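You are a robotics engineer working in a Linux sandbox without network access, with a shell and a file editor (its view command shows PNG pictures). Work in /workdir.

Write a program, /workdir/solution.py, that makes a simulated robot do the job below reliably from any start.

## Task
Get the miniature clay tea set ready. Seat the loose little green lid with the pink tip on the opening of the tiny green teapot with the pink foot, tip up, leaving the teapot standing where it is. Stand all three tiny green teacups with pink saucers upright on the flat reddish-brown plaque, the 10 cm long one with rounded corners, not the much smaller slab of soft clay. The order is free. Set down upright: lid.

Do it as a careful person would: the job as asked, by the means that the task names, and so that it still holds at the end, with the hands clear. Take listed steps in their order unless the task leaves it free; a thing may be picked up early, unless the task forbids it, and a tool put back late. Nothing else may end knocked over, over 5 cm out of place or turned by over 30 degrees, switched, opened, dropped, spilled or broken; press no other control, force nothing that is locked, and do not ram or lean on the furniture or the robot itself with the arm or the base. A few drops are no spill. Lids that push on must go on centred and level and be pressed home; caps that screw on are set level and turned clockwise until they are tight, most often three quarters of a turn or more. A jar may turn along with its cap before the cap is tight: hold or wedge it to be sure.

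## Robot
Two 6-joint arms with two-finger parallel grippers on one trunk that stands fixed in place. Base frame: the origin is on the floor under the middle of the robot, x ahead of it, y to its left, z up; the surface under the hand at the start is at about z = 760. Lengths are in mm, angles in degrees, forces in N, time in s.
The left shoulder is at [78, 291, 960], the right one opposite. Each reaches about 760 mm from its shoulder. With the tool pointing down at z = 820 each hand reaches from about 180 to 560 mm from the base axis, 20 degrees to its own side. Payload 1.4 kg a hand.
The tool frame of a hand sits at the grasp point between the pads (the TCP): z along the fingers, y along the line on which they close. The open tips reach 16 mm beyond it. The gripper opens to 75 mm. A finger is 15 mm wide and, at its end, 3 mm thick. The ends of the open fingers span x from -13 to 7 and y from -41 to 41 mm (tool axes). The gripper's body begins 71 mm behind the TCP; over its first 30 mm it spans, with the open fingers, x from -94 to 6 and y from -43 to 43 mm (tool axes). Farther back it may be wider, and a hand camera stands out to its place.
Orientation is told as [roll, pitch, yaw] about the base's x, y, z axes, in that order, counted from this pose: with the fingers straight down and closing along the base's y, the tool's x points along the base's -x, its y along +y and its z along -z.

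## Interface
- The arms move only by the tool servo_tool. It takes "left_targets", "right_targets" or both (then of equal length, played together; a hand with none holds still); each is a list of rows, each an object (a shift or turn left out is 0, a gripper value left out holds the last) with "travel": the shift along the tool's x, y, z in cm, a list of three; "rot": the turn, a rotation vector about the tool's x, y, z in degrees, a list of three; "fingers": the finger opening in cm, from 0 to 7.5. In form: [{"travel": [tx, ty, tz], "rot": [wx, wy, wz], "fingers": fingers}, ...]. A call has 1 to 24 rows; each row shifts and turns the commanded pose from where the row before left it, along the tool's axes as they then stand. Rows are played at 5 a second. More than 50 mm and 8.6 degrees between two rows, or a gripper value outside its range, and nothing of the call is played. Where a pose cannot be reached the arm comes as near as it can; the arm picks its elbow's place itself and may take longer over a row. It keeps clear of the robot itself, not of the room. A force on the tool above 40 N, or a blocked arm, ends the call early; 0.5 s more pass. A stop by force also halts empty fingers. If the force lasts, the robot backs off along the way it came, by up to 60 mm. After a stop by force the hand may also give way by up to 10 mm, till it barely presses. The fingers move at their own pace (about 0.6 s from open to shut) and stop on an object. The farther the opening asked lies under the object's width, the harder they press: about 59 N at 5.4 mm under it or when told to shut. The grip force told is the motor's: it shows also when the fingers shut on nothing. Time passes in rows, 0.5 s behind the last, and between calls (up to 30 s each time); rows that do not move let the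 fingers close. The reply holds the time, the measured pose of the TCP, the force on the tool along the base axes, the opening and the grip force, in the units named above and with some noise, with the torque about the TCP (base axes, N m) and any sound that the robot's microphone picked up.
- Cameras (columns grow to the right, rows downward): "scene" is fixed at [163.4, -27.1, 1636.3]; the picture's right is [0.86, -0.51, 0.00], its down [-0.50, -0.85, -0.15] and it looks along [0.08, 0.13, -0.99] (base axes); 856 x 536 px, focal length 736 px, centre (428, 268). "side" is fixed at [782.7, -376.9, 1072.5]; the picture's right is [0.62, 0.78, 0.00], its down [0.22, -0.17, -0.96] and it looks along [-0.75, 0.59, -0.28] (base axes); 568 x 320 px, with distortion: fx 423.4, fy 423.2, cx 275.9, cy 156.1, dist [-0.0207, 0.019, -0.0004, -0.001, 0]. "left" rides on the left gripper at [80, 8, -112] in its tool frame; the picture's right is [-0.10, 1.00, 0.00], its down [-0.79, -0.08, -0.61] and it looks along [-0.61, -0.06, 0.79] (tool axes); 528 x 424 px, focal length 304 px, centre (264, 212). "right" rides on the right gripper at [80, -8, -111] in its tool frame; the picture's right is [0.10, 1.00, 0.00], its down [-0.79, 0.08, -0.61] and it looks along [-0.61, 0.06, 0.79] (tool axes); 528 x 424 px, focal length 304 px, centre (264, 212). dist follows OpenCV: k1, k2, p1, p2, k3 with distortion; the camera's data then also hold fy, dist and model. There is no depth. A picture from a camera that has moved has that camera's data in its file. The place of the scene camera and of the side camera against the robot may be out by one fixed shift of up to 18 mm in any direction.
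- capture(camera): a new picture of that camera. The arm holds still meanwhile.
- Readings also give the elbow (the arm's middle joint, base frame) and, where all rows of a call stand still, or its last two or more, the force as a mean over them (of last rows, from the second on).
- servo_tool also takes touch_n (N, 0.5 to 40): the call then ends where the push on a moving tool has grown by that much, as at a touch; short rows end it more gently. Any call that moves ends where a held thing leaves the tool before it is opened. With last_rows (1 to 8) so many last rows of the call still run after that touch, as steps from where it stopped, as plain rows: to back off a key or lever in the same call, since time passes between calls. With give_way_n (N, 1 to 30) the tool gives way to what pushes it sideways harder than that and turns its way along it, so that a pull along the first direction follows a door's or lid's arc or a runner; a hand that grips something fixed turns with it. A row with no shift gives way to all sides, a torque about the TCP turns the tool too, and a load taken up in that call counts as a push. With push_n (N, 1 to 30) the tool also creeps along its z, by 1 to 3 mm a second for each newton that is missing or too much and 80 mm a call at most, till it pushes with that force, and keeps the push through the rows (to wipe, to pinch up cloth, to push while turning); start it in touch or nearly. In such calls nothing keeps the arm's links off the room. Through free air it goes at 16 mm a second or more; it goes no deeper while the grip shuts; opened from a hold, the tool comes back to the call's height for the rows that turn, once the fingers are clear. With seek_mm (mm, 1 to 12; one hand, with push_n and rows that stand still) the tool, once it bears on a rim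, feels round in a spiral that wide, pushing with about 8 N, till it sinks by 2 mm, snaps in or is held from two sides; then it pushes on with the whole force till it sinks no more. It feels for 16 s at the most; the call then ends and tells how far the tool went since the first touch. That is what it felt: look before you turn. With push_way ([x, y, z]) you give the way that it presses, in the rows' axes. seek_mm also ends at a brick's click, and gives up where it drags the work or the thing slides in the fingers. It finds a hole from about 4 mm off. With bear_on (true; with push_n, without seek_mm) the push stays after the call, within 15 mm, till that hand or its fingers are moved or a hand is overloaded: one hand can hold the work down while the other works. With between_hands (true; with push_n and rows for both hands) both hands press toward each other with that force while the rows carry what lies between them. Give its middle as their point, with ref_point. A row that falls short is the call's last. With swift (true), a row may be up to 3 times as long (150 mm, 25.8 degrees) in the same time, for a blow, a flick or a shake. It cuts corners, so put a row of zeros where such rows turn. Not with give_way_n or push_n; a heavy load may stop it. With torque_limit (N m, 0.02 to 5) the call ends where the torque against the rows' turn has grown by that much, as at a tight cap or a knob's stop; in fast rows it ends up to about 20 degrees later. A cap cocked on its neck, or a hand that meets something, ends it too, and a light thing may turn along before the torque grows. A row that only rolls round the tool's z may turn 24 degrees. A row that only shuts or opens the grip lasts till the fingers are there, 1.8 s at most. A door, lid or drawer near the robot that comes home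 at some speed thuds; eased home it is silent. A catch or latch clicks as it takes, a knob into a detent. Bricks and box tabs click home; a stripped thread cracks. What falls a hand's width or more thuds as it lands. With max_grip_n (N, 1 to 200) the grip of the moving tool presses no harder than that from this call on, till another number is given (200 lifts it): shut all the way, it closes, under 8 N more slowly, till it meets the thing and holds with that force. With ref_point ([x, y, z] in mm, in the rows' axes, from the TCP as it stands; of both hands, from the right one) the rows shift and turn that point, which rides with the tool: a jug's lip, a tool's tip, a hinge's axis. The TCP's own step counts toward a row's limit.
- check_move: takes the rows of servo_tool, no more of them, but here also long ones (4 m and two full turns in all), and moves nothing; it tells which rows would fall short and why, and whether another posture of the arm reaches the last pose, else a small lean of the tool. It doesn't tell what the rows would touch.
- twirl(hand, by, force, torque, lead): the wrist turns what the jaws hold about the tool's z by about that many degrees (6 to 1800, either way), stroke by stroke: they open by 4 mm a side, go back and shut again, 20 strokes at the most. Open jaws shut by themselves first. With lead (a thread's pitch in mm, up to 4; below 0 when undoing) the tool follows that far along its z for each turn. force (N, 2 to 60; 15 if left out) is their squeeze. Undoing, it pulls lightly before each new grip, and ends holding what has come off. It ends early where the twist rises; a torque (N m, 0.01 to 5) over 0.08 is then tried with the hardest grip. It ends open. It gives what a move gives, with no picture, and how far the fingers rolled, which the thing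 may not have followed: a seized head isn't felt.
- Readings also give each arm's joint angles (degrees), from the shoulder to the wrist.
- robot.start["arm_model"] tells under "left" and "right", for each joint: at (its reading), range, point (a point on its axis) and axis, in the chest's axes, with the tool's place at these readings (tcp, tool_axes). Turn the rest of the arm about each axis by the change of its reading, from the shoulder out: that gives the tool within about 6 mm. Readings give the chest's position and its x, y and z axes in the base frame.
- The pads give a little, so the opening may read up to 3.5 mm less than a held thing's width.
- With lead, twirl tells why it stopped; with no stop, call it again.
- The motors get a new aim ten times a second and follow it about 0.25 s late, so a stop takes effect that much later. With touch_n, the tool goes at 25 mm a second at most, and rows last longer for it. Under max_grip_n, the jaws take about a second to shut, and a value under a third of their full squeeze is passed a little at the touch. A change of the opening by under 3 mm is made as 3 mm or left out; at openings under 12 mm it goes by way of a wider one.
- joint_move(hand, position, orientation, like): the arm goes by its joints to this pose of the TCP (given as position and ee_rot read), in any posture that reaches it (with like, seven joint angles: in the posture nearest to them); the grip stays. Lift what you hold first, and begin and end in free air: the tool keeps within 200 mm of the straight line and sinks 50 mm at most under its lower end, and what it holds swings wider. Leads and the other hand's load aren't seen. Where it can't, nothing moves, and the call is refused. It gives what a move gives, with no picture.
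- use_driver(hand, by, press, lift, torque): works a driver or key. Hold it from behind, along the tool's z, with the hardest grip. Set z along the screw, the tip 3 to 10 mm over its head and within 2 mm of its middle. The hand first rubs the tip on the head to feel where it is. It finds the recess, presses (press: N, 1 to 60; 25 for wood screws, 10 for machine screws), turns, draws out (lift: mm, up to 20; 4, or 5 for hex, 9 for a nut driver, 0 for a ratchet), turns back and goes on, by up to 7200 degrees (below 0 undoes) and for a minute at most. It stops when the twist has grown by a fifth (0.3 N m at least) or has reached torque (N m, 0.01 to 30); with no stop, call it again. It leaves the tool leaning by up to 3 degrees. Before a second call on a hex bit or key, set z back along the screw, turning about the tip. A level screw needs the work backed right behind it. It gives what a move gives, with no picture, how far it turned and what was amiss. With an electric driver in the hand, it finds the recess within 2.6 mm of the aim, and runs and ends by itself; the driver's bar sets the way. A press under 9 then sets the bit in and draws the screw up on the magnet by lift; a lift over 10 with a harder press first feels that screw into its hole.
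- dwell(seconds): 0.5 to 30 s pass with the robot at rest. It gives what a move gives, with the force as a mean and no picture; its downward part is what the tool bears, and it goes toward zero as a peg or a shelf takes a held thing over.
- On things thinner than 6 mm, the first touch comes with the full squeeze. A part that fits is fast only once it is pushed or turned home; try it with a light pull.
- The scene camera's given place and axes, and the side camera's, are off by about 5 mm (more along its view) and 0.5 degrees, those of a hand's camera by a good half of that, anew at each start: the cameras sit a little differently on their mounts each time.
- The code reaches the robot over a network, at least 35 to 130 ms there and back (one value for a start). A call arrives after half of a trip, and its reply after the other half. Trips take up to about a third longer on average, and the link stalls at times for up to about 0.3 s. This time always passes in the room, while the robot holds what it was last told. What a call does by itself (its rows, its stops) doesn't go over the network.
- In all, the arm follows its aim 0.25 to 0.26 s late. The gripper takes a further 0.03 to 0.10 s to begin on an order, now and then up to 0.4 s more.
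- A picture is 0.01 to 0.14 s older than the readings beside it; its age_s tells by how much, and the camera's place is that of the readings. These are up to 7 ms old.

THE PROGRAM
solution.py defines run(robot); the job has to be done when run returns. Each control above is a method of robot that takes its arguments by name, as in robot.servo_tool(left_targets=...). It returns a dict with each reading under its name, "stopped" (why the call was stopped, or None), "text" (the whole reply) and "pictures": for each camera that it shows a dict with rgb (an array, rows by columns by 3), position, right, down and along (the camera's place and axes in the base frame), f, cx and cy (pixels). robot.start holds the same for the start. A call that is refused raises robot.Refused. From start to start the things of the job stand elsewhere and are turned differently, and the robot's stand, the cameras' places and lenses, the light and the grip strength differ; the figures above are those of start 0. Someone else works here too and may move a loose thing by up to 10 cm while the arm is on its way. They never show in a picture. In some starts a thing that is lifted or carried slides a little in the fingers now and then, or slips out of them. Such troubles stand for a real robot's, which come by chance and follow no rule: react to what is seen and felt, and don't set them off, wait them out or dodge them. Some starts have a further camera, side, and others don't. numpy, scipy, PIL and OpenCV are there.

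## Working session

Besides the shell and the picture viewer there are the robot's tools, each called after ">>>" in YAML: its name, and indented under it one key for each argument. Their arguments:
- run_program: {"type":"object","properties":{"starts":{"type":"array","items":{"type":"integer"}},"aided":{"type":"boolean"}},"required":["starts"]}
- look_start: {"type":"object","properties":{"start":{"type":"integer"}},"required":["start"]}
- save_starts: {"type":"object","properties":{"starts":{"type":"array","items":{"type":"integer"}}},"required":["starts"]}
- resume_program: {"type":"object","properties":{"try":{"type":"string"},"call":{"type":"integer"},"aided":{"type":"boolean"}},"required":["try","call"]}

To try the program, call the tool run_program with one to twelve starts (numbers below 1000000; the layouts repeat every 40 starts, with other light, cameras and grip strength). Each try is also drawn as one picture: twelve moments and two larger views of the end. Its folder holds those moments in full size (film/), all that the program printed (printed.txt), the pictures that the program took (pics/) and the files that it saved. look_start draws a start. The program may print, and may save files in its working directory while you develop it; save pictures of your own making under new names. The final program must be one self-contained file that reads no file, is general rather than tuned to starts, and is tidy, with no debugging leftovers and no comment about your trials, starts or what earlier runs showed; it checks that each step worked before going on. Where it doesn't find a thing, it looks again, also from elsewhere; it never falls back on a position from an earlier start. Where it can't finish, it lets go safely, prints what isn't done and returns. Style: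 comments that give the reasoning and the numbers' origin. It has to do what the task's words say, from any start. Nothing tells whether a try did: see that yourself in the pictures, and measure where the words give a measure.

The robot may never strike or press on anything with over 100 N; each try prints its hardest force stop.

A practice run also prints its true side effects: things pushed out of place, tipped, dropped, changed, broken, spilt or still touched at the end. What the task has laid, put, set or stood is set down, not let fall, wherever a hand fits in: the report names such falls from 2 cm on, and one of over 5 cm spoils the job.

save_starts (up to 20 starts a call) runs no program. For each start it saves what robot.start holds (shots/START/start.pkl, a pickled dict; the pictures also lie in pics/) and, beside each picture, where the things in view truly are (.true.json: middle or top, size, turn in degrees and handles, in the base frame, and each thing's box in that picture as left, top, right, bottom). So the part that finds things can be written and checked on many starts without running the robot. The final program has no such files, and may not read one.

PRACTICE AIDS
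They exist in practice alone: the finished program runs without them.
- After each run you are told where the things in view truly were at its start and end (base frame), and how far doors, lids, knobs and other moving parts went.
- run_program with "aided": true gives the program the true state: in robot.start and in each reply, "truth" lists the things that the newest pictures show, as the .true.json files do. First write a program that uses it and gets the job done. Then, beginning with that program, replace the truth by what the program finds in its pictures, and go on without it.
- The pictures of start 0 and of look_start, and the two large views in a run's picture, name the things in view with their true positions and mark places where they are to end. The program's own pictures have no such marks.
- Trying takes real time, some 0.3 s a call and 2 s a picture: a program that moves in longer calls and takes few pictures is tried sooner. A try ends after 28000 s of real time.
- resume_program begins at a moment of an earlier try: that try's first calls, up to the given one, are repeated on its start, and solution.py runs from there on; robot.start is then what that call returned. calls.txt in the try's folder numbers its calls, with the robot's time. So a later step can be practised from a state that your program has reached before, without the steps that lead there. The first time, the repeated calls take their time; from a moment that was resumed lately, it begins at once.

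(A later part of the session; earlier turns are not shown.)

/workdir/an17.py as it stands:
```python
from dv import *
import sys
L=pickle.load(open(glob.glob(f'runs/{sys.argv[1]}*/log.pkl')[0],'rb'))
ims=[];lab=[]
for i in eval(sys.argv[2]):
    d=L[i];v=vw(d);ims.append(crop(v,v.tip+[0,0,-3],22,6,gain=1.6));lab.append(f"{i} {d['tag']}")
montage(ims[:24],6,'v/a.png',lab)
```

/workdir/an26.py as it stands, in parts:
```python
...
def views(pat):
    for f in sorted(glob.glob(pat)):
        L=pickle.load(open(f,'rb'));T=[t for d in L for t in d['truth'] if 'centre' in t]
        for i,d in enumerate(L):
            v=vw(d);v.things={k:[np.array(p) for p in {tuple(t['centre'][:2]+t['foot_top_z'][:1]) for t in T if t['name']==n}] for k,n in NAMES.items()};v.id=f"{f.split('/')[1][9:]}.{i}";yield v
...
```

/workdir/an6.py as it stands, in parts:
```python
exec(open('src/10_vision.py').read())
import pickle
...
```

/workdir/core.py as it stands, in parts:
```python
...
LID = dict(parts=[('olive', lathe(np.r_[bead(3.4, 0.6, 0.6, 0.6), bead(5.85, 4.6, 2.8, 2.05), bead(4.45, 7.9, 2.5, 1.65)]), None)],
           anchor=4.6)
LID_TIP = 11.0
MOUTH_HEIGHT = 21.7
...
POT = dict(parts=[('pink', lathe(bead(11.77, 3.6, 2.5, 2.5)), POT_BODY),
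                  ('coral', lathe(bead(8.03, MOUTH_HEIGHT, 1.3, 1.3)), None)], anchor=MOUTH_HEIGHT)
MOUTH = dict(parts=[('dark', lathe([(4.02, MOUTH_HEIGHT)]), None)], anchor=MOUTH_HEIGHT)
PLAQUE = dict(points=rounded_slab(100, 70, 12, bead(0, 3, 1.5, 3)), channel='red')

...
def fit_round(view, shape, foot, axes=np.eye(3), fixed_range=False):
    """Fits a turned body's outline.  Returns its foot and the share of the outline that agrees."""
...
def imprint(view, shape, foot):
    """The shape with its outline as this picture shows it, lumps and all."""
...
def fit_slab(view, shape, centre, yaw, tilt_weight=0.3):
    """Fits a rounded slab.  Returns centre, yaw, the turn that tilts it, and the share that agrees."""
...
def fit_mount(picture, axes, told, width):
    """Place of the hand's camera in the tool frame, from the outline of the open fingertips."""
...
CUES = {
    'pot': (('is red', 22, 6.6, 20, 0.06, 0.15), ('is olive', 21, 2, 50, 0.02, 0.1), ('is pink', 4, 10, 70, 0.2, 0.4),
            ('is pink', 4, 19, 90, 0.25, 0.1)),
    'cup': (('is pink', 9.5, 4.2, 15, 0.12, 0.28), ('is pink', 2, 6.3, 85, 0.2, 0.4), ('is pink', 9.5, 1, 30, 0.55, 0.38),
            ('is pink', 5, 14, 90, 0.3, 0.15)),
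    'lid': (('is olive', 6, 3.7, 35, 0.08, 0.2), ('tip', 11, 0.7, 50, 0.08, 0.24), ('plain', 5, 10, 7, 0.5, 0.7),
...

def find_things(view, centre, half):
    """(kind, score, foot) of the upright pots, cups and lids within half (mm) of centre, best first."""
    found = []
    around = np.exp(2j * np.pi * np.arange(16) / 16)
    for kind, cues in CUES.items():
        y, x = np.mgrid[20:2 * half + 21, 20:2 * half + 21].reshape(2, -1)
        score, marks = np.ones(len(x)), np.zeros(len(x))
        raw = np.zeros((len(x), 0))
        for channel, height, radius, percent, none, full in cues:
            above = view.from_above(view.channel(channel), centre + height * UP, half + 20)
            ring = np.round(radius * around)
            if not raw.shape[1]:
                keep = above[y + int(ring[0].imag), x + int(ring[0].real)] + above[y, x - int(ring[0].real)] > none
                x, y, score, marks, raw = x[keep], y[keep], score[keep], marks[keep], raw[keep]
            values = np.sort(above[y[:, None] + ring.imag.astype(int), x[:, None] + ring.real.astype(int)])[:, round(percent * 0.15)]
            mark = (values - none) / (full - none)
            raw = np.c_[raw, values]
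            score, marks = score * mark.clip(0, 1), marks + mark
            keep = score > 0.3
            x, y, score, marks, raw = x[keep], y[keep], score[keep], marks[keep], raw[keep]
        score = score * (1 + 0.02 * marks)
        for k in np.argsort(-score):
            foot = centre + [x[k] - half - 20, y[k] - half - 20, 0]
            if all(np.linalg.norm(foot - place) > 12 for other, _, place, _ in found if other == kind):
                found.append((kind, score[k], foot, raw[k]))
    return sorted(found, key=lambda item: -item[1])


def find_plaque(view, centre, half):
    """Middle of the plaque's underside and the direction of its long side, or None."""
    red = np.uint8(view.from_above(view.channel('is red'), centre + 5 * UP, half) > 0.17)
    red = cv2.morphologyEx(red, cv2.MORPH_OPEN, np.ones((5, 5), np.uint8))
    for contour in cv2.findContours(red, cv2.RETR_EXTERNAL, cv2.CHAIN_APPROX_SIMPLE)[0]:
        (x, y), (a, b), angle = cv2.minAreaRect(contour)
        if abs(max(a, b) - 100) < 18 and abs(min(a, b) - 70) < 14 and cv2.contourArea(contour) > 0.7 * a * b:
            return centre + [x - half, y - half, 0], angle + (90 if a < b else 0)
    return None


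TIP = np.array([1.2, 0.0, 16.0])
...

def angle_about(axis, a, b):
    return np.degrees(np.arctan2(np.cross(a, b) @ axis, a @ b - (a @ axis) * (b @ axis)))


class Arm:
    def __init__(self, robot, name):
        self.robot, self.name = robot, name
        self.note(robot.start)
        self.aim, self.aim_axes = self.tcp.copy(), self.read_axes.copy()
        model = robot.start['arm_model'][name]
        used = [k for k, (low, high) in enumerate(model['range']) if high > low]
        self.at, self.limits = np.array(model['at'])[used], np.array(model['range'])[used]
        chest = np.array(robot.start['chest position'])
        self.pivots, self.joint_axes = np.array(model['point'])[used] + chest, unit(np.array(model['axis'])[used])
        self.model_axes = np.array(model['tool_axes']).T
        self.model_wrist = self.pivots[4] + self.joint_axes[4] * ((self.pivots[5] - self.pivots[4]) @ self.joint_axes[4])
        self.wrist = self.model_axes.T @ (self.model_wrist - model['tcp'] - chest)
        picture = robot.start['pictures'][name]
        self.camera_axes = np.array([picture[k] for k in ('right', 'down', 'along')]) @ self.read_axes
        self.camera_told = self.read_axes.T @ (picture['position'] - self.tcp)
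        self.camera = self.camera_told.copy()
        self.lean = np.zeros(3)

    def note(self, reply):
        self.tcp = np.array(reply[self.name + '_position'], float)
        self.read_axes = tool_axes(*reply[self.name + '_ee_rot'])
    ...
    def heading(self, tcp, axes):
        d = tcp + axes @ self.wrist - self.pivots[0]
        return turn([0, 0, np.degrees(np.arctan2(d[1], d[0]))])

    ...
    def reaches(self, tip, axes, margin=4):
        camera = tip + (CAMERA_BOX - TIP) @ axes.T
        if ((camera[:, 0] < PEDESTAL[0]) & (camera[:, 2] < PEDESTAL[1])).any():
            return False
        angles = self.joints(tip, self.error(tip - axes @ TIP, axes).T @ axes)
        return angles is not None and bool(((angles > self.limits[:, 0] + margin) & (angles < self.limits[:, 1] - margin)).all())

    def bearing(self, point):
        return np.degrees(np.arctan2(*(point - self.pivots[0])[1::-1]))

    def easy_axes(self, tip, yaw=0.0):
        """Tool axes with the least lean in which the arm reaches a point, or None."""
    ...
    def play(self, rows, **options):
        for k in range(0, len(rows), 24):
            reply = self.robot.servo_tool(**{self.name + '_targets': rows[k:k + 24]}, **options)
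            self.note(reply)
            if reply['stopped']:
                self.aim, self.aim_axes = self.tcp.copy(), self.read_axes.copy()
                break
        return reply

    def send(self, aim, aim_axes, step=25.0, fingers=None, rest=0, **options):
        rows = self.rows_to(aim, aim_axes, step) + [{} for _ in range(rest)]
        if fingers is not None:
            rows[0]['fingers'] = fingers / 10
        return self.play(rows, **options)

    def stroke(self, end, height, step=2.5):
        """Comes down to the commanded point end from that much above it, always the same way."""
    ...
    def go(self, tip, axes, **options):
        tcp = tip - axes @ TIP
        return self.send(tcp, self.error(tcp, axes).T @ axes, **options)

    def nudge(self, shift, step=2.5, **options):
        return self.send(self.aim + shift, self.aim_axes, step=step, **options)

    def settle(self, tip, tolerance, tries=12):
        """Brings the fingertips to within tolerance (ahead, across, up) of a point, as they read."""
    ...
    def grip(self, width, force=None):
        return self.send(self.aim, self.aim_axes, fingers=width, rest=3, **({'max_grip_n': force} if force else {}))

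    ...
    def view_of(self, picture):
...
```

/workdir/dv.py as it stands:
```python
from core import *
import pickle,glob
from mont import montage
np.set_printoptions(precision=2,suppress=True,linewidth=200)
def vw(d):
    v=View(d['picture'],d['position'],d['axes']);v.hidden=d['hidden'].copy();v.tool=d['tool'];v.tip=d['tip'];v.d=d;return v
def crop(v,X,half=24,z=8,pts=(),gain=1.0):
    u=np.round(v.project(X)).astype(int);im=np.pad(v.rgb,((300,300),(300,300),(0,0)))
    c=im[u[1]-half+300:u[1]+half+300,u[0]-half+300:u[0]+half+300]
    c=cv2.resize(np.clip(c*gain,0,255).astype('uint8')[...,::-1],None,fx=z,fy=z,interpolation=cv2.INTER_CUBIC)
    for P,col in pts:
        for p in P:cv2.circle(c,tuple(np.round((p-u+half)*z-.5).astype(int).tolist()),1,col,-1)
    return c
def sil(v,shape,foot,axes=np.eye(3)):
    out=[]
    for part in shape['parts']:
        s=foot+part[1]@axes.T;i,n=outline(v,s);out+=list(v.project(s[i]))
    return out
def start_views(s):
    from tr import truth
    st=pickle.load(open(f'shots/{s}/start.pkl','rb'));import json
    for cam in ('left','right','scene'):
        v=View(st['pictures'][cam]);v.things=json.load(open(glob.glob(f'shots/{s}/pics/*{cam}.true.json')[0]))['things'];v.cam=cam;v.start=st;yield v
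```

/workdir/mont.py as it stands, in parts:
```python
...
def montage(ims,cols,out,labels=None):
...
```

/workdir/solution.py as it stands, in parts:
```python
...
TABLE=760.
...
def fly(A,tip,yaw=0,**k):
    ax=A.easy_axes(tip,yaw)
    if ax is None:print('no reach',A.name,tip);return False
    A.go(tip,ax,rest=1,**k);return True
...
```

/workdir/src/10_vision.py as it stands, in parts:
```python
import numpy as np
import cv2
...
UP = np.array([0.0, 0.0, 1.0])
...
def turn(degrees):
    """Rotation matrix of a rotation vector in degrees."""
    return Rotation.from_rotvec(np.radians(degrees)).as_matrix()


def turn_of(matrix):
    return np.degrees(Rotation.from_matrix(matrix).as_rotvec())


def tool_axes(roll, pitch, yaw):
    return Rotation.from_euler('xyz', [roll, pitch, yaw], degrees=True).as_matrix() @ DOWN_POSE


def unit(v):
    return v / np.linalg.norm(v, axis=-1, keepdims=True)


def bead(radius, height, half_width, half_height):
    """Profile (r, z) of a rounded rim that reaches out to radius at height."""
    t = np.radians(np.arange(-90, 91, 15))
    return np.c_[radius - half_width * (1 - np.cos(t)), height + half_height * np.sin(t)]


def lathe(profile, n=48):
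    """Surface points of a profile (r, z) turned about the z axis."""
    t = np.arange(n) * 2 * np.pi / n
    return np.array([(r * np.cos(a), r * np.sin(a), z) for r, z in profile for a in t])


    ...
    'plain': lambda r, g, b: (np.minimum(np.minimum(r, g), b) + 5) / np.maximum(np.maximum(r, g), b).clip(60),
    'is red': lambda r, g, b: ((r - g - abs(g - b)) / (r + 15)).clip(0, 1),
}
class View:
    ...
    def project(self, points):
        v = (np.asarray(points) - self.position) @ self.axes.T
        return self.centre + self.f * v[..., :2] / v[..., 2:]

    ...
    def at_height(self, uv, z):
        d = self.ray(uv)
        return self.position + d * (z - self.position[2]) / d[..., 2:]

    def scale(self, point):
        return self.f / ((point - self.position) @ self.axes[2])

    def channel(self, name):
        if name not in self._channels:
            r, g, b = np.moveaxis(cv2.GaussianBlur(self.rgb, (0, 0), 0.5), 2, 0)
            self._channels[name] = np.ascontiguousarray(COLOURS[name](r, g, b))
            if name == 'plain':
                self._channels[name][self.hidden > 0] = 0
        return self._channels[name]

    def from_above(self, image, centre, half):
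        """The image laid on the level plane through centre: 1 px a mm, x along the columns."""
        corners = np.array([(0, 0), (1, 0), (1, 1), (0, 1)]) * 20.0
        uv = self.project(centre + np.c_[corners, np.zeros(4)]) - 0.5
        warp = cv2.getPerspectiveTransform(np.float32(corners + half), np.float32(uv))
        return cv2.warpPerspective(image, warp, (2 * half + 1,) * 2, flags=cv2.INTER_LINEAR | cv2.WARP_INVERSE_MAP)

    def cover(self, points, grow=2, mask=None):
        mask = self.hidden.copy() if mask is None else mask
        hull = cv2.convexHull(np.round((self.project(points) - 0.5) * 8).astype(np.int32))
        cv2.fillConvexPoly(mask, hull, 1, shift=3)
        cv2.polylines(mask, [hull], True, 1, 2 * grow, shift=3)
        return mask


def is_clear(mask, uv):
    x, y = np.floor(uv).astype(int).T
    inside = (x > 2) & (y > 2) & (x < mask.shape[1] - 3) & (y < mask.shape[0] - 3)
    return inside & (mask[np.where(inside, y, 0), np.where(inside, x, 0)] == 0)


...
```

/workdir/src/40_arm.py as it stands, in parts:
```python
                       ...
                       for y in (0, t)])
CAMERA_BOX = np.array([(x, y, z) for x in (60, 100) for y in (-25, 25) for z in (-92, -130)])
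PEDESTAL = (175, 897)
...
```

View /workdir/v/a.png

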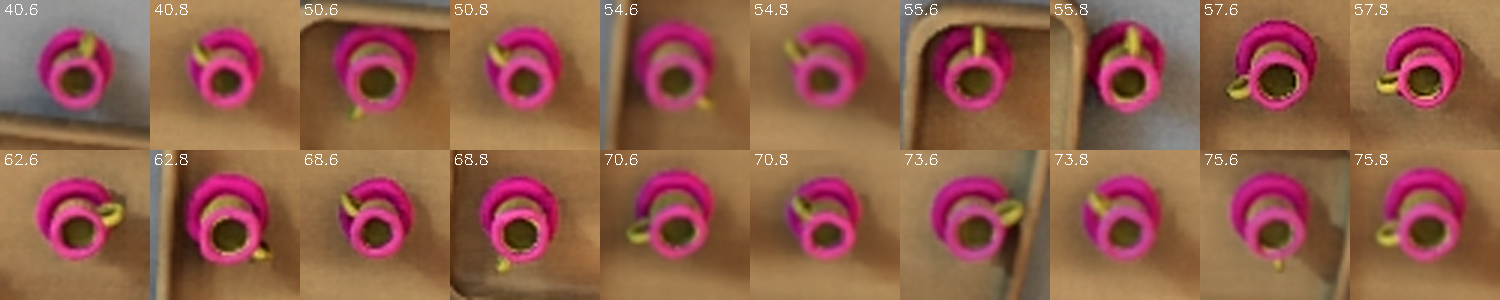

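```bash
cd /workdir && python - <<'E'
p='src/30_find.py';s=open(p).read()
s=s.replace("('is pink', 9.5, 4.2, 15, 0.12, 0.28)","('is pink', 9.5, 4.2, 15, 0.15, 0.31)")
a=s.index('def find_things');b=s.index('def find_plaque')
s=s[:a]+'''Thing = namedtuple('Thing', 'kind score foot')


def circle(centre, radius, n=36):
    t = np.arange(n) * 2 * np.pi / n
    return centre + radius * np.c_[np.cos(t), np.sin(t), np.zeros(n)]


def find_things(view, centre, half):
    """The upright things within half (mm) of centre, best first."""
    found = []
    for kind, cues in CUES.items():
        y, x = np.mgrid[20:2 * half + 21, 20:2 * half + 21].reshape(2, -1)
        score, spare = np.ones(len(x)), np.zeros(len(x))
        for channel, height, radius, percent, none, full in cues:
            above = view.from_above(view.channel(channel), centre + height * UP, half + 20)
            dx, dy, _ = np.round(circle(0, radius, 16)).astype(int).T
            values = np.sort(above[y[:, None] + dy, x[:, None] + dx])[:, round(percent * 0.15)]
            mark = (values - none) / (full - none)
            score, spare = score * mark.clip(0, 1), spare + mark
            x, y, score, spare = np.array([x, y, score, spare], object)[:, score > 0.4] if 0 else [a[score > 0.4] for a in (x, y, score, spare)]
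        score = score * (1 + 0.02 * spare)
        for k in np.argsort(-score):
            foot = centre + [x[k] - half - 20, y[k] - half - 20, 0]
            if all(apart(foot, other.foot) > 12 for other in found if other.kind == kind):
                found.append(Thing(kind, score[k], foot))
    return sorted(found, key=lambda thing: -thing.score)


def is_on_red(view, foot):
    return np.median(view.values('is red', circle(foot + 5 * UP, 13))) > 0.17


def handle_direction(view, foot):
    """Where a cup's handle points, in degrees.  If it does not show, it is behind the cup."""
    olive = np.mean([view.values('is olive', circle(foot + 6 * UP, r)) for r in (7.5, 8.5, 9.5)], 0)
    return 10.0 * olive.argmax() if olive.max() > 0.05 else np.degrees(np.arctan2(*(foot - view.position)[1::-1]))


'''.replace("np.array([x, y, score, spare], object)[:, score > 0.4] if 0 else ","")+s[b:]
s=s.replace("cv2.contourArea(contour) > 0.7 * a * b","cv2.contourArea(contour) > 0.6 * a * b")
open(p,'w').write(s)
p='src/10_vision.py';s=open(p).read()
s=s.replace("import numpy as np","from collections import namedtuple\n\nimport numpy as np")
s=s.replace('''def bead(''','''def apart(a, b):
    """Distance seen from above."""
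    return float(np.hypot(*(a - b)[:2]))


def bead(''')
s=s.replace('''    def from_above(''','''    def values(self, name, points):
        """A channel's values where these points show; 0 for those that are hidden or out of view."""
        uv = self.project(points)
        seen = is_clear(self.hidden, uv) & ((points - self.position) @ self.axes[2] > 0)
        x, y = np.where(seen, uv.T, 0).astype(int)
        return self.channel(name)[y, x] * seen

    def from_above(''')
s=s.replace("    'is red':","    'wood': lambda r, g, b: (abs((g - b) / (r - b).clip(1) - 0.58) < 0.17) * (abs(b / (r + 1) - 0.52) < 0.2) * np.float32(1),\n    'is red':")
open(p,'w').write(s)
p='src/20_fit.py';s=open(p).read()
s=s.replace("PLAQUE = ","CUP_RIM = 9.5\nCUP = dict(parts=[('not pink', lathe([(3.25, CUP_RIM)]), None)], anchor=CUP_RIM)\nPLAQUE = ")
s+='''

def level(view, foot, height, floor):
    """Slides a thing along the line of sight to its point at that height until it stands on the floor."""
    return view.at_height(view.project(foot + height * UP), floor + height) - height * UP
'''
open(p,'w').write(s)
p='src/40_arm.py';s=open(p).read()
s=s.replace('''def angle_about''','''TABLE = 760.0
CRUISE = TABLE + 125


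class Setback(Exception):
    """A step did not work out.  The hand is put in order and the task is taken up anew."""


def angle_about''')
s=s.replace("        self.lean = np.zeros(3)\n","        self.lean = np.zeros(3)\n        self.side = 1 if name == 'left' else -1\n        self.calibrated = False\n")
s=s.replace('''            if reply['stopped']:
                self.aim, self.aim_axes = self.tcp.copy(), self.read_axes.copy()
                break
''','''            if reply['stopped'] or np.linalg.norm(self.tcp - self.aim) > 28:
                dbg('STOP', reply['stopped'], self.tcp - self.aim)  # dev
                self.aim, self.aim_axes = self.tcp.copy(), self.read_axes.copy()
                raise Setback(reply['stopped'] or 'the arm fell short')
''')
s=s.replace('''    def nudge(''','''    def fly(self, tip, axes=None, **options):
        """Goes to a point; to a distant one by way of the cruising height."""
        axes = self.easy_axes(tip) if axes is None else axes
        if axes is None:
            raise Setback('out of reach')
        if apart(tip, self.tip) > 30:
            for point, pose in ((self.tip, self.axes), (tip, axes)):
                high = np.r_[point[:2], CRUISE]
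                pose = self.easy_axes(high, np.degrees(np.arctan2(-pose[0, 1], pose[1, 1])))
                if point[2] < CRUISE - 20 and pose is not None:
                    self.go(high, pose, step=35, **options)
        self.go(tip, axes, step=35 if tip[2] > CRUISE - 20 else 20, rest=1, **options)

    def park(self):
        home = np.array([330, 360 * self.side, TABLE + 200])
        if apart(self.tip, home) > 30:
            self.fly(home)

    def touch(self, height):
        """Goes on down until the tool is held up, which is expected with the fingertips at that height."""
        lag = self.tcp[2] - self.aim[2]
        self.nudge((height - 3 - self.tip[2]) * UP)
        for _ in range(7):
            before = self.tcp[2]
            self.nudge(-2.5 * UP)
            if self.tcp[2] - self.aim[2] > lag + 5 and before - self.tcp[2] < 0.6:
                dbg('touch', self.tip[2] - height, lag, self.tcp[2] - self.aim[2])  # dev
                return
        raise Setback('nothing to touch')

    def nudge(''')
open(p,'w').write(s)
E
cat > src/50_job.py <<'E'


HOVER = np.array([15.0, 0.0, 110.0])
FIRST_STATIONS = [(x, y) for y in (-150, 150) for x in (260, 370, 480)]
MORE_STATIONS = [(x, y) for y in (-320, -10, 10, 320) for x in (230, 320, 420, 530)]
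GAP = 24.0
SQUEEZE = 20
TIER_GRIP = 6.8
SPOTS = np.array([(-28, 9, 0), (0, -9, 0), (28, 9, 0), (-28, -12, 0), (0, 12, 0), (28, -12, 0)], float)
HAND = np.array([(x, side * (GAP / 2 + thick), 16 - d) for d, thick in ((10, 8), (25, 12), (40, 18), (55, 26), (70, 34), (87, 36))
                 for side in (-1, 0, 1) for x in np.linspace(9, -8 - 1.05 * d, 2 + d // 25)]) - TIP
Load = namedtuple('Load', 'foot axes width origin')


class Job:
    def __init__(self, robot):
        self.robot = robot
        self.arms = [Arm(robot, 'left'), Arm(robot, 'right')]
        self.arm = None
        self.views = []
        self.leads = []
        self.plaque = None
        self.load = None

    def take(self, arm):
        """Makes this the arm at work, with the other one out of its way."""
        if arm is not self.arm:
            for other in self.arms:
                if other is not arm:
                    other.park()
            self.arm = arm
        if not arm.calibrated and self.plaque:
            self.calibrate()

    def calibrate(self):
        arm = self.arm
        arm.calibrated = True
        for height in (110, 80):
            arm.fly(self.plaque[0] + [20, 0, height], fingers=75)
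            picture = arm.look().picture
            camera, share = fit_mount(picture, arm.camera_axes, arm.camera_told, arm.width)
            if share > 0.6:
                arm.camera = camera
            view = arm.view_of(picture)
            plaque = find_plaque(view, self.plaque[0], 150)
            if plaque:
                self.plaque = plaque
                _, _, tilt, share = fit_slab(view, PLAQUE, *plaque, tilt_weight=0.05)
                if share > 0.55:
                    arm.lean -= arm.heading(arm.tcp, arm.read_axes).T @ turn_of(tilt)
        dbg('calibrated', arm.name, arm.lean, share)  # dev

    def observe(self, point):
        """Looks down at a point from a safe height, and notes all that is seen."""
        tip = np.r_[point[:2], TABLE] + HOVER
        order = sorted(self.arms, key=lambda arm: (abs(arm.bearing(tip)) > 65, arm is not self.arm))
        self.take(next((arm for arm in order if arm.easy_axes(tip) is not None), order[0]))
        self.arm.fly(tip)
        return self.note_view(self.arm.look())

    def note_view(self, view):
        centre = view.at_height(view.centre - (0, 60), TABLE)
        things = [thing._replace(kind='placed cup') if thing.kind == 'cup' and is_on_red(view, thing.foot) else thing
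                  for thing in find_things(view, centre, 220)]
        self.leads = things + [lead for lead in self.leads if all(apart(lead.foot, thing.foot) > 15 for thing in things)]
        view.things, view.plaque = things, find_plaque(view, centre, 220)
        self.plaque = view.plaque or self.plaque
        self.views.append(view)
        return view

    def visit(self, station):
        self.take(self.arms[int(station[1] < 0)])
        tip = np.r_[station, CRUISE + 10]
        if self.arm.easy_axes(tip) is not None:
            self.arm.fly(tip, fingers=75)
            self.note_view(self.arm.look())

    def survey(self):
        middle = np.array([400, 0, TABLE])
        self.plaque = find_plaque(View(self.robot.start['pictures']['scene']), middle, 350)
        if not self.plaque:
            for arm in self.arms:
                arm.park()
            self.plaque = find_plaque(View(self.robot.capture(camera='scene')['pictures']['scene']), middle, 350)
        for station in FIRST_STATIONS:
            self.visit(station)

    def search(self, found, near):
        """Looks from one station after the other, the nearest first, until found() holds."""
        for station in sorted(FIRST_STATIONS + MORE_STATIONS, key=lambda s: np.hypot(*(near[:2] - s))):
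            if found():
                break
            self.visit(station)
        return found()

    def lead_on(self, kinds, near=np.array([400, 0, TABLE])):
        """The likeliest place of a thing of these kinds."""
        leads = self.search(lambda: [lead for lead in self.leads if lead.kind in kinds], near)
        if not leads:
            raise Setback('no %s is to be seen' % kinds[0])
        return max(leads, key=lambda lead: lead.score)

    def locate(self, *kinds):
        """Brings a hand over a thing of these kinds.  Returns the view and the thing."""
        lead = self.lead_on(kinds)
        for _ in range(8):
            self.leads = [other for other in self.leads if other.kind not in kinds or apart(other.foot, lead.foot) > 25]
            view = self.observe(lead.foot)
            near = [thing for thing in view.things if thing.kind in kinds and thing.score > 0.8 and apart(thing.foot, lead.foot) < 35]
            if near:
                return view, min(near, key=lambda thing: apart(thing.foot, lead.foot))
            lead = self.lead_on(kinds, lead.foot)
        raise Setback('no %s is where it seemed to be' % kinds[0])

    def crowding(self, points):
        """How many of these points no picture has shown to be free."""
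        points = points[points[:, 2] < TABLE + 100]
        for view in self.views[-12:]:
            free = (view.values('plain', points) > 0.7) | (view.values('wood', points) > 0)
            if view.plaque:
                free |= self.over_plaque(view.at_height(view.project(points), TABLE + 6), view.plaque, 0)
            points = points[~free]
        return len(points)

    @staticmethod
    def over_plaque(points, plaque, margin):
        return (abs((points - plaque[0]) @ turn([0, 0, plaque[1]]))[..., :2] < np.array([50, 35]) - margin).all(-1)

    def plan(self, arms, source, target, grip_cost=lambda yaw: 0.0):
        """The arm and the tool's axes at both ends of a transfer.  The lean is the same at both ends."""
        def best_yaw(arm, lean, tip, extra):
            options = [(np.inf, 0)]
            for yaw in range(-105, 106, 15):
                axes = tool_axes(0, -lean, yaw)
                if arm.reaches(tip, axes) and arm.reaches(tip + 35 * UP, axes):
                    cost = ((yaw - arm.bearing(tip)) / 60) ** 2 + extra(yaw)
                    options.append((cost + 0.3 * self.crowding(tip + HAND @ axes.T) if len(arms) == 1 else cost, yaw))
            return min(options)

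        options = []
        for arm in arms:
            for lean in (-8, -4, 0, 4, 8, 12, 16, 20, 25, 30):
                (a, first), (b, second) = best_yaw(arm, lean, source, grip_cost), best_yaw(arm, lean, target, lambda yaw: 0)
                stretch = sum((arm.bearing(point) / 70) ** 4 for point in (source, target))
                options.append((a + b + ((lean - 4) / 8) ** 2 + stretch, arm.side, lean, first, second))
        cost, side, lean, first, second = min(options)
        dbg('plan', len(arms), side, cost, lean, first, second)  # dev
        if cost == np.inf:
            raise Setback('out of reach')
        return self.arms[side < 0], tool_axes(0, -lean, first), tool_axes(0, -lean, second)

    def close_look(self, kind, foot, within):
        view = self.arm.look()
        near = [thing for thing in find_things(view, foot, within) if thing.kind == kind]
        if not near:
            raise Setback('the %s is no longer there' % kind)
        return view, min(near, key=lambda thing: apart(thing.foot, foot)).foot

    def fit(self, view, shape, foot, least=0.35, **options):
        foot, share = fit_round(view, shape, foot, **options)
        if share < least:
            raise Setback('the outline does not fit (%.2f)' % share)
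        return foot

    def straddle(self, shape, foot, height, tolerance):
        """Sets the open fingertips at that height on both sides of a thing whose floor is known."""
        arm = self.arm
        for _ in range(5):
            arm.settle(foot + height * UP, 0.7 * np.array(tolerance))
            view = arm.look()
            foot = level(view, self.fit(view, shape, foot, fixed_range=True), shape['anchor'], foot[2])
            error = view.tip - foot - height * UP
            across = error @ view.tool[:, 1]
            dbg('straddle', error, across)  # dev
            if np.hypot(*error[:2]) < tolerance[0] and abs(across) < tolerance[1] and abs(error[2]) < tolerance[2]:
                break
        return view, foot

    def shut_on(self, foot, least, most):
        arm = self.arm
        arm.grip(0, SQUEEZE)
        self.load = Load(arm.axes.T @ (foot - arm.tip), arm.axes.T, arm.width, (foot, arm.axes))
        dbg('shut', arm.width)  # dev
        if not least < arm.width < most:
            self.load = None
            raise Setback('the grip is %.1f mm wide' % arm.width)

    @property
    def held(self):
        """The foot of the thing in the hand."""
        return self.arm.tip + self.arm.axes @ self.load.foot

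    def check_hold(self):
        if self.arm.width < 3:
            self.load = None
            raise Setback('it slipped out')

    def carry(self, foot, axes):
        """Carries the load, low, until its foot is at that point."""
        arm = self.arm
        arm.nudge((foot[2] + 5 - self.held[2]) * UP, step=8)
        self.check_hold()
        arm.go(foot - axes @ self.load.foot, axes, step=15, rest=1)
        self.check_hold()

    def set_down(self, foot):
        arm = self.arm
        arm.nudge(foot + 8 * UP - self.held, step=5)
        arm.touch(arm.tip[2] + foot[2] - self.held[2])
        self.let_go()

    def let_go(self):
        arm = self.arm
        arm.nudge(4 * UP)
        arm.grip(20)
        self.load = None
        arm.nudge(30 * UP, step=6)

    def recover(self):
        arm = self.arm
        if self.load and arm.width > 3:
            foot, axes = self.load.origin
            self.carry(foot + 34 * UP, axes)
            self.set_down(foot)
        self.load = None
        if arm.tip[2] < TABLE + 45:
            arm.grip(GAP)
            arm.nudge(35 * UP, step=8)

    def pick_cup(self, foot, axes):
        arm = self.arm
        arm.fly(foot + 50 * UP, axes, fingers=0)
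        view, foot = self.close_look('cup', foot, 20)
        arm.nudge(foot + 26 * UP - arm.tip, step=5)
        view, foot = self.close_look('cup', foot, 10)
        foot = self.fit(view, CUP, foot, 0.2, fixed_range=True)
        arm.nudge((foot - arm.tip) * [1, 1, 0] - 5 * UP)
        arm.touch(foot[2] + CUP_RIM + 4)
        foot = level(view, foot, CUP_RIM, arm.tip[2] - 4 * abs(arm.axes[2, 0]) - 1.2 - CUP_RIM)
        arm.send(arm.tcp + 10 * UP, arm.aim_axes, step=5)
        arm.grip(GAP + 2)
        view, foot = self.straddle(CUP, foot, CUP_RIM - 3.5, (2.5, 1.2, 1.2))
        self.shut_on(foot, 6, 16)

    def move_cup(self, placed):
        centre, yaw = self.plaque
        spots = centre + SPOTS @ turn([0, 0, yaw]).T
        choice = np.argmax([min([30] + [apart(spot, foot) for foot in placed]) for spot in spots])
        lead = self.lead_on(['cup'])
        self.take(self.plan(self.arms, lead.foot + 8 * UP, spots[choice] + 12 * UP)[0])
        view, cup = self.locate('cup')
        handle = handle_direction(view, cup.foot)
        fingers = np.array([(x, y, 7) for x in (-5, 0, 5, 9) for y in (-16, -12, 12, 16)])

        def grip_cost(yaw):
            return 5 * np.sin(np.radians(yaw - handle)) ** 4 + 12 * np.mean(
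                view.values('wood', cup.foot + fingers @ turn([0, 0, yaw]).T))

        _, pick, place = self.plan([self.arm], cup.foot + 8 * UP, spots[choice] + 12 * UP, grip_cost)
        dbg('cup', cup.foot, handle)  # dev
        self.pick_cup(cup.foot, pick)
        self.leads = [lead for lead in self.leads if apart(lead.foot, cup.foot) > 20]
        spot = spots[choice]
        for _ in range(3):
            self.carry(spot + 32 * UP, place)
            plaque = find_plaque(self.arm.look(), centre, 160)
            if not plaque:
                raise Setback('the plaque is no longer there')
            self.plaque = centre, yaw = plaque[0], yaw + (plaque[1] - yaw + 90) % 180 - 90
            spot = centre + turn([0, 0, yaw]) @ SPOTS[choice]
            if apart(spot, self.held) < 15:
                return self.set_down(spot + 6 * UP)
        raise Setback('the plaque keeps moving')

    def placed_cups(self):
        if not self.plaque or not self.observe(self.plaque[0]).plaque:
            near, self.plaque = self.plaque[0] if self.plaque else np.array([400, 0, TABLE]), None
            if not self.search(lambda: self.plaque, near) or not self.observe(self.plaque[0]).plaque:
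                raise Setback('the plaque is not to be seen')
        view = self.views[-1]
        feet = [level(view, thing.foot, CUP_RIM, TABLE + 6) for thing in view.things if 'cup' in thing.kind and thing.score > 0.7]
        return [foot for foot in feet if self.over_plaque(foot, view.plaque, 9)]

    def do_cups(self):
        placed = self.placed_cups()
        dbg('placed', len(placed))  # dev
        if len(placed) >= 3:
            return True
        self.move_cup(placed)
        return False

    def tip_offset(self, view, foot, up=UP):
        """How far (px) the lid's pink tip shows from where it would on a lid with this foot and axis."""
        point = foot + LID_TIP * up
        uv, strength = spot(view, 'pink', point, 3, 1.5)
        return uv - view.project(point), strength

    def pick_lid(self, foot, axes):
        arm = self.arm
        arm.fly(foot + 42 * UP, axes, fingers=GAP)
        view, foot = self.close_look('lid', foot, 20)
        arm.nudge(self.fit(view, LID, foot) + 17 * UP - arm.tip, step=5)
        foot = self.fit(arm.look(), LID, self.fit(view, LID, foot))
        arm.nudge((foot - arm.tip) * [1, 1, 0] - 7 * UP)
        arm.touch(foot[2] + 1)
        view = arm.look()
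        ends = np.array([(x, y * (arm.width / 2 + 1), 0) for x in (-5.3, 5.3) for y in (-1, 1)])
        foot = level(view, self.fit(view, LID, foot), LID['anchor'], (view.tip + ends @ view.tool.T)[:, 2].min())
        arm.send(arm.tcp + (TIER_GRIP + 4) * UP, arm.aim_axes)
        view, foot = self.straddle(LID, foot, TIER_GRIP, (2.2, 0.5, 0.9))
        self.lid_tip = self.tip_offset(view, foot)[0]
        self.shut_on(foot, 6, 10)
        view = arm.look()
        uv = view.project(foot + LID_TIP * UP) + self.tip_offset(view, foot)[0] - self.lid_tip
        foot = view.at_height(uv, foot[2] + LID_TIP) - LID_TIP * UP
        self.load = self.load._replace(foot=view.tool.T @ (foot - view.tip))

    def look_past_lid(self):
        """A view in which the lid in the hand is marked as hiding what is behind it."""
        self.check_hold()
        view = self.arm.look()
        view.lid, axes = view.tip + view.tool @ self.load.foot, view.tool @ self.load.axes
        offset, strength = self.tip_offset(view, view.lid, axes[:, 2])
        view.slide = (offset - self.lid_tip) / view.scale(view.lid)
        dbg('slide', view.slide, strength, self.arm.width)  # dev
        view.cover(view.lid + LID['parts'][0][1] @ axes.T, mask=view.hidden)
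        return view

    def seat_lid(self, pot, axes):
        arm = self.arm
        ahead, across, mouth = unit(-axes[:, 0] * [1, 1, 0]), axes[:, 1], MOUTH_HEIGHT * UP
        for _ in range(3):
            self.carry(pot + mouth + 12 * ahead + 17 * UP, axes)
            view = self.look_past_lid()
            pots = [thing.foot for thing in find_things(view, pot, 130) if thing.kind == 'pot']
            if not pots:
                raise Setback('the teapot is no longer there')
            shift, pot = apart(pot, pots[0]), pots[0]
            if shift < 15:
                break
        pot = self.fit(view, POT, pot)
        end = pot + mouth + 8 * ahead + 6 * UP + arm.tcp - self.held
        arm.stroke(end, 22)
        view = self.look_past_lid()
        pot = self.fit(view, POT, pot)
        pot = self.fit(view, MOUTH, pot, fixed_range=True)
        shape = imprint(view, POT, pot)
        goal = 2.2 * across
        end = end + pot + mouth + goal - view.lid - 4.4 * UP
        grid = np.c_[np.mgrid[-2:2.01:0.1, -2:2.01:0.1].reshape(2, -1).T, np.zeros(41 * 41)]
        belief = np.exp(-(grid ** 2).sum(1) / (2 * 0.6 ** 2))
        lip_felt = False
        for count in range(16):
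            arm.stroke(end, 24)
            view = self.look_past_lid()
            seen = self.fit(view, shape, pot, fixed_range=True)
            resting = level(view, seen, MOUTH_HEIGHT, view.lid[2] - MOUTH_HEIGHT)
            if not lip_felt and 1.2 < apart(view.lid, resting) < 4.5:
                lip_felt = True
                end = end + (resting - pot) * UP
                pot = resting
            pot = level(view, seen, MOUTH_HEIGHT, pot[2])
            offset = view.lid - pot - mouth
            dbg('stroke', count, goal[:2], offset, arm.tcp[2] - arm.aim[2], pot)  # dev
            if np.hypot(*offset[:2]) < 1.8:
                if -1.6 <= offset[2] < -0.5:
                    arm.nudge(-2.5 * UP)
                if self.held[2] - pot[2] - MOUTH_HEIGHT < -1.6:
                    return self.let_go()
            belief *= 1 - 0.7 * np.exp(-((grid - offset)[:, :2] ** 2).sum(1) / (2 * 0.4 ** 2))
            miss = (goal - offset) * [1, 1, 0]
            aim = grid[belief.argmax()] if lip_felt else goal
            end, goal = end + aim - goal + (0.7 if count < 2 else 0.5) * miss, aim
        raise Setback('the lid does not go in')

    def do_lid(self):
        lid, pot = self.lead_on(['lid']), self.lead_on(['pot'])
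        self.take(self.plan(self.arms, lid.foot + 7 * UP, pot.foot + 29 * UP)[0])
        pot = self.locate('pot')[1]
        lid = self.locate('lid')[1]
        _, pick, place = self.plan([self.arm], lid.foot + 7 * UP, pot.foot + 29 * UP)
        self.pick_lid(lid.foot, pick)
        self.seat_lid(pot.foot, place)
        self.arm.look()
        self.observe(pot.foot)
        return True

    def persist(self, task, tries):
        """Repeats a task until it tells that it is done."""
        for _ in range(tries):
            try:
                if task():
                    return True
            except Setback as setback:
                dbg('SETBACK', setback)  # dev
                try:
                    self.recover()
                except Setback:
                    pass
        return False


def run(robot):
    job = Job(robot)
    job.survey()
    lid = job.persist(job.do_lid, 2)
    cups = job.persist(job.do_cups, 6)
    for arm in job.arms:
        arm.park()
    print('lid', lid, 'cups', cups)
E
cat > src/dev_wrap.py <<'E'


import pickle, traceback
np.set_printoptions(precision=2, suppress=True, linewidth=200)
LOG, LINES, LAST = [], [], {}
def dbg(*a):
    LINES.append('%3d %5.0f ' % (len(LOG), LAST.get('time_s', 0)) + ' '.join('%.2f' % x if isinstance(x, (float, np.floating)) else str(x) for x in a))
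_look, _note, _run = Arm.look, Arm.note, run
def look(self):
    r = self.robot.capture(camera=self.name); v = self.view_of(r['pictures'][self.name])
    import sys
    LOG.append(dict(tag=sys._getframe(1).f_code.co_name, picture=v.picture, position=v.position, axes=v.axes, tool=v.tool, tip=v.tip,
                    hidden=v.hidden.copy(), width=self.width, truth=r.get('truth', []), arm=self.name))
    return v
def note(self, reply):
    _note(self, reply); LAST.update(reply)
    for t in reply.get('truth', []):
        if ('teacup' in t['name'] or 'teapot' in t['name']) and t.get('tilt', 0) > 9:
            s = (t['name'][:15], t['centre'], t['tilt'])
            if s != LAST.get(t['name']): LAST[t['name']] = s; dbg('   tilt', *s)
    for k in reply:
        if 'sound' in k and reply[k]: dbg('   sound', reply[k])
Arm.look, Arm.note = look, note
def run(robot):
    try:
        _run(robot)
    except Exception:
        print(traceback.format_exc()[-600:])
    finally:
        pickle.dump(LOG, open('log.pkl', 'wb')); open('dbg.txt', 'w').write('\n'.join(LINES) + '\n')
        print(len(LOG), 'pictures;', '; '.join(l[10:70] for l in LINES if 'SETBACK' in l))
E
cat > build.sh <<'E'
cd /workdir
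cat src/10_vision.py src/20_fit.py src/30_find.py src/40_arm.py src/5*.py > core.py
cat core.py src/dev_wrap.py > solution.py
echo 'def dbg(*a):print(*a)' >> core.py
python -c "import solution"
E
sh build.sh; cat > an28.py <<'E'
from an26 import *
import time
ims=[]
for v in views('runs/015_start[57][05]/log.pkl'):
    if v.d['tag']=='hover' and v.d['arm']=='right':
        t=time.time();F=find_things(v,v.at_height(v.centre-(0,60),760),220);t=time.time()-t
        print(v.id,round(t,2),[(f.kind,round(f.score,2),round(handle_direction(v,f.foot)),bool(is_on_red(v,f.foot))) for f in F],[t['yaw']%360 for t in v.d['truth'] if 'teacup' in t['name']])
    if v.id[3:] in('5','13'):
        im=v.rgb.clip(0,255).astype('uint8')[...,::-1].copy();im[v.channel('plain')>.7]=(255,200,200);im[v.channel('wood')>0]=(0,255,0);ims.append(cv2.resize(im,None,fx=.7,fy=.7))
montage(ims,4,'v/a.png')
E
python an28.py
```

```text
50.5 0.13 [('cup', np.float64(1.19), 230, False), ('cup', np.float64(1.18), 340, False)] [336.0, 232.0, 14.0]
50.7 0.1 [('cup', np.float64(1.2), 230, False), ('cup', np.float64(1.18), 330, False), ('cup', np.float64(1.18), 25, False)] [336.0, 232.0, 14.0]
55.5 0.12 [('cup', np.float64(1.19), 31, False), ('cup', np.float64(1.16), 180, False), ('cup', np.float64(1.14), 180, False)] [180.0, 232.0, 180.0]
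55.7 0.1 [('pot', np.float64(1.26), 120, False), ('cup', np.float64(1.2), 240, False), ('cup', np.float64(1.17), 180, False), ('cup', np.float64(1.16), 180, False)] [180.0, 232.0, 180.0]
70.5 0.1 [('cup', np.float64(1.2), 29, False), ('cup', np.float64(1.19), 290, False), ('cup', np.float64(1.16), 270, False)] [290.0, 232.0, 262.0]
70.7 0.1 [('cup', np.float64(1.21), 230, False), ('cup', np.float64(1.19), 290, False), ('cup', np.float64(1.15), 270, False)] [290.0, 232.0, 262.0]
75.5 0.1 [('cup', np.float64(1.2), 240, False), ('cup', np.float64(1.18), 290, False), ('cup', np.float64(1.18), 10, False), ('cup', np.float64(0.47), 60, False)] [290.0, 232.0, 14.0]
75.7 0.09 [('cup', np.float64(1.21), 230, False), ('cup', np.float64(1.19), 10, False), ('cup', np.float64(1.18), 290, False)] [290.0, 232.0, 14.0]
```

View /workdir/v/a.png

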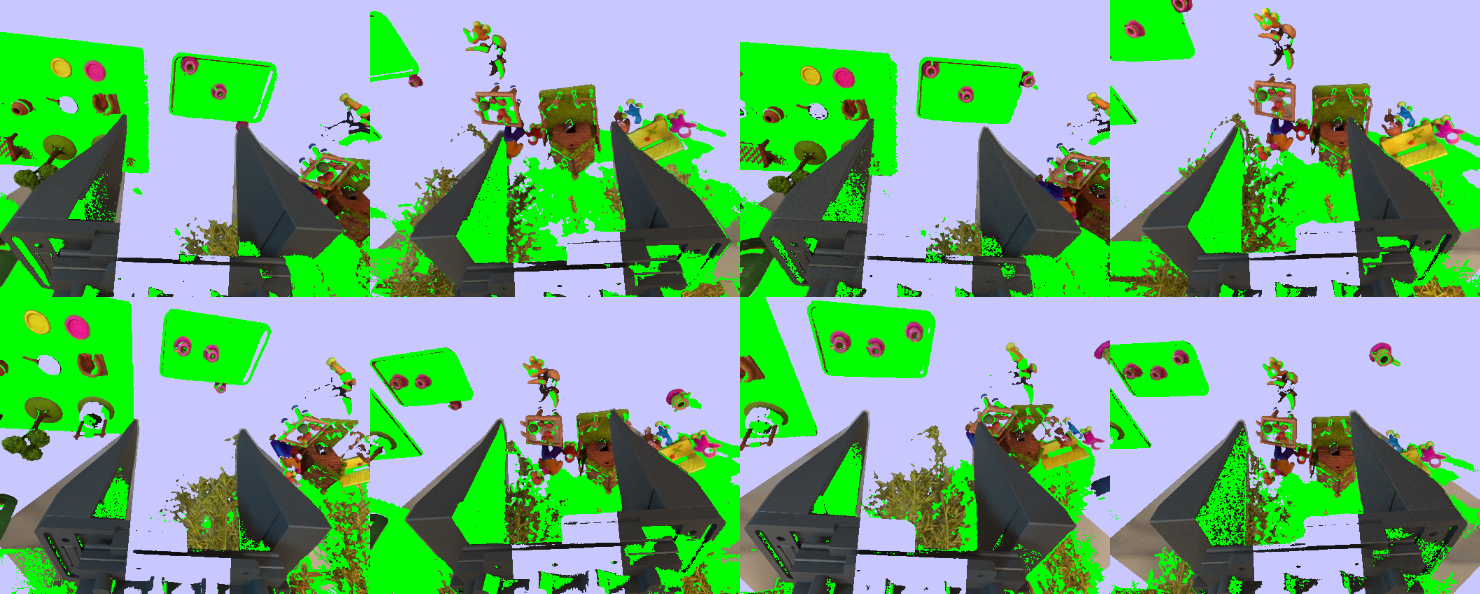

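```bash
cd /workdir && python - <<'E'
p='src/30_find.py';s=open(p).read()
a=s.index('    olive = np.mean');b=s.index('def find_plaque')
s=s[:a]+'''    ring = np.mean([view.values('olive', circle(foot + 6.5 * UP, r)) for r in (7.5, 8.5, 9.5)], 0)
    peak = ring - np.maximum(np.roll(ring, 3), np.roll(ring, -3))
    return 10.0 * peak.argmax() if peak.max() > 8 else np.degrees(np.arctan2(*(foot - view.position)[1::-1]))


'''+s[b:]
open(p,'w').write(s)
p='src/40_arm.py';s=open(p).read()
s=s.replace('''        return view
''','''        view.cover(tcp + BODY @ axes.T, mask=view.hidden)
        return view
''')
s=s.replace("CAMERA_BOX = ","BODY = np.array([(x, y, z) for x in (-94, 8) for y in (-45, 45) for z in (-69, -100)])\nCAMERA_BOX = ")
open(p,'w').write(s)
p='src/50_job.py';s=open(p).read()
s=s.replace("free = (view.values('plain', points) > 0.7) | (view.values('wood', points) > 0)","free = view.values('open', points) > 0")
open(p,'w').write(s)
p='src/10_vision.py';s=open(p).read()
s=s.replace('''        if name not in self._channels:
''','''        if name == 'open' and name not in self._channels:
            bare = np.uint8((self.channel('plain') > 0.7) | (self.channel('wood') > 0))
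            self._channels[name] = cv2.erode(cv2.medianBlur(bare, 3), np.ones((9, 9), np.uint8))
        if name not in self._channels:
''')
open(p,'w').write(s)
E
sh build.sh; cat > an28.py <<'E'
from an26 import *
E_=[]
for v in views('runs/015_start*/log.pkl'):
    if v.d['tag']=='hover' and v.d['arm']=='right':
        F=[f for f in find_things(v,v.at_height(v.centre-(0,60),760),220) if f.kind=='cup' and f.score>.8]
        T=[t for t in v.d['truth'] if 'teacup' in t['name']]
        if len(F)!=len(T):continue
        for f,t in zip(sorted(F,key=lambda f:f.foot[1]),sorted(T,key=lambda t:t['centre'][1])):E_.append(round((handle_direction(v,f.foot)-t['yaw']+90)%180-90))
print(E_)
E
python an28.py
```

```text
[8, 1, 3, -2, 1, 3, -6, -2, 6, 4, -2, -2, -6, -2, -2, 0, 8, 0, 0, 8, 0, 10, -2, 8, 10, 8, 8, 0, 8, 5, 0, -2, 5, -2, -2, 1, -2, -2, -9, 10, -2, 8, 0, -2, 8, 3, -2, -11, 3, -2, -1, 0, -2, -4, 0, -2, -4]
```

>>> run_program:
  starts: [57]
  aided: true

```text
start 57: the program ran to its end; ended at 204 s after 165 calls; force stops 0; side effects: none; picture: runs/016_start57/film.png
truly, at the start (base frame, mm): clay teapot lid middle [360.0, 259.0, 766.0], turned 84.0 degrees; clay teapot middle [482.0, 164.0, 771.0], turned -42.0 degrees; clay teacup with pressed-on saucer middle [462.0, -118.0, 770.0], turned -70.0 degrees; clay base plaque top [330.0, 50.0, 766.0], turned -90.0 degrees; clay teacup with pressed-on saucer middle [465.0, -86.0, 769.0], turned -128.0 degrees; clay teacup with pressed-on saucer middle [462.0, -54.0, 769.0], turned -78.0 degrees; clay base plaque middle [330.0, 50.0, 763.0], turned -90.0 degrees; orange clay figurine middle [462.0, 67.0, 779.0], turned -90.0 degrees; small wooden tray middle [465.0, -85.0, 764.0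], turned -90.0 degrees; clay ox middle [489.0, 74.0, 787.0], turned -90.0 degrees; clay plate middle [457.0, -218.0, 769.0], turned -90.0 degrees; clay watermelon half middle [533.0, 74.0, 800.0], turned -90.0 degrees; clay watermelon middle [534.0, 53.0, 804.0], turned -90.0 degrees; clay plate middle [457.0, -252.0, 769.0], turned -90.0 degrees; clay cooking stove middle [493.0, -212.0, 774.0], turned -82.0 degrees; clay strawberry middle [548.0, 72.0, 801.0], turned -90.0 degrees
truly, at the end (base frame, mm): clay teapot lid middle [480.0, 166.0, 786.0], turned 87.0 degrees; clay teapot middle [482.0, 164.0, 771.0], turned -42.0 degrees; clay teacup with pressed-on saucer middle [348.0, 52.0, 772.0], turned -119.0 degrees; clay base plaque top [330.0, 50.0, 766.0], turned -90.0 degrees; clay teacup with pressed-on saucer middle [323.0, 25.0, 771.0], turned -127.0 degrees; clay teacup with pressed-on saucer middle [322.0, 80.0, 771.0], turned -107.0 degrees; clay plum middle [459.0, -360.0, 773.0], turned -40.0 degrees; clay flatbread middle [459.0, -290.0, 769.0], turned -90.0 degrees; clay pail middle [501.0, -372.0, 777.0], turned -90.0 degrees; clay cooking pot middle [499.0, -336.0, 774.0], turned -90.0 degrees; clay plate middle [457.0, -252.0, 769.0], turned -90.0 degrees; clay water pitcher middle [503.0, -302.0, 776.0], turned -90.0 degrees; banding wheel plate middle [290.0, -580.0, 814.0], turned to -0.0 degrees (shut 0.0, open 360.0); clay plate middle [457.0, -218.0, 769.0], turned -90.0 degrees; clay griddle middle [497.0, -260.0, 770.0], turned -110.0 degrees; display board middle [515.0, -290.0, 764.0], turned -90.0 degrees
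truly, parts that move: banding wheel plate turns from 0 (shut) to 360 (open) degrees: -0 at the start, -0 to -0 on the way, -0 at the end; clay house door turns from 0 (shut) to 100 (open) degrees: 38 at the start, 38 to 38 on the way, 38 at the end
lid True cups True
47 pictures;
```

```bash
cd /workdir && cat runs/016_start57/dbg.txt; python an17.py 016 "range(13,27)"
```

```text
  2     5 calibrated right [-2.34  1.18  0.  ] 1.00
  7    19 calibrated left [ 3.24 -4.04  0.  ] 1.00
 10    26 plan 2 1 0.02 4 0 -15
 12    29 plan 1 1 2.72 4 -15 -15
 14    38 touch -2.56 2.98 8.42
 16    42 straddle [-1.36  0.19 -0.45] -0.17
 16    44 shut 7.80
 18    50 slide [0.11 0.02] 18.24 7.80
 19    53 slide [ 0.03 -0.02] 19.48 7.80
 20    57 slide [ 0.1  -0.01] 17.87 7.80
 20    57 stroke 0 [0.57 2.13] [2.6  0.19 0.  ] 8.91 [478.21 170.44 759.63]
 21    61 slide [ 0.08 -0.05] 17.87 7.80
 21    61 stroke 1 [0. 0.] [ 0.17  0.09 -2.24] 7.24 [478.14 170.18 759.63]
 24    69 placed 0
 24    69 plan 2 -1 0.33 4 30 45
 25    75 plan 1 -1 12.73 4 45 45
 25    75 cup [467.58 -85.67 760.  ] 240.00
 27    84 touch 1.43 4.36 11.29
 28    90 straddle [-0.17  0.94  0.72] 0.79
 28    92 shut 9.20
 29   102 touch 0.52 3.87 9.86
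 30   109 placed 1
 30   109 plan 2 -1 0.45 4 30 60
 31   112 plan 1 -1 13.47 4 90 60
 31   112 cup [466.15 -51.87 760.  ] 290.00
 33   122 touch 1.26 6.65 13.42
 34   137 straddle [-1.91 -0.47 -0.67] 1.91
 35   137 straddle [-1.88 -0.45 -0.67] 1.88
 36   137 straddle [-1.91 -0.46 -0.67] 1.91
 37   137 straddle [-1.91 -0.46 -0.67] 1.90
 38   137 straddle [-1.88 -0.47 -0.67] 1.88
 38   140 shut 9.60
 39   149 touch 0.96 4.02 10.50
 40   157 placed 2
 40   157 plan 2 -1 0.33 4 30 45
 41   161 plan 1 -1 13.85 4 90 45
 41   161 cup [ 464.53 -119.87  760.  ] 300.00
 43   171 touch 1.50 4.07 11.11
 44   178 straddle [-1.28  0.97 -0.42] 1.29
 45   181 straddle [-1.03 -0.65  0.17] 1.03
 45   184 shut 9.60
 46   193 touch 2.19 7.42 15.10
 47   199 placed 3
```

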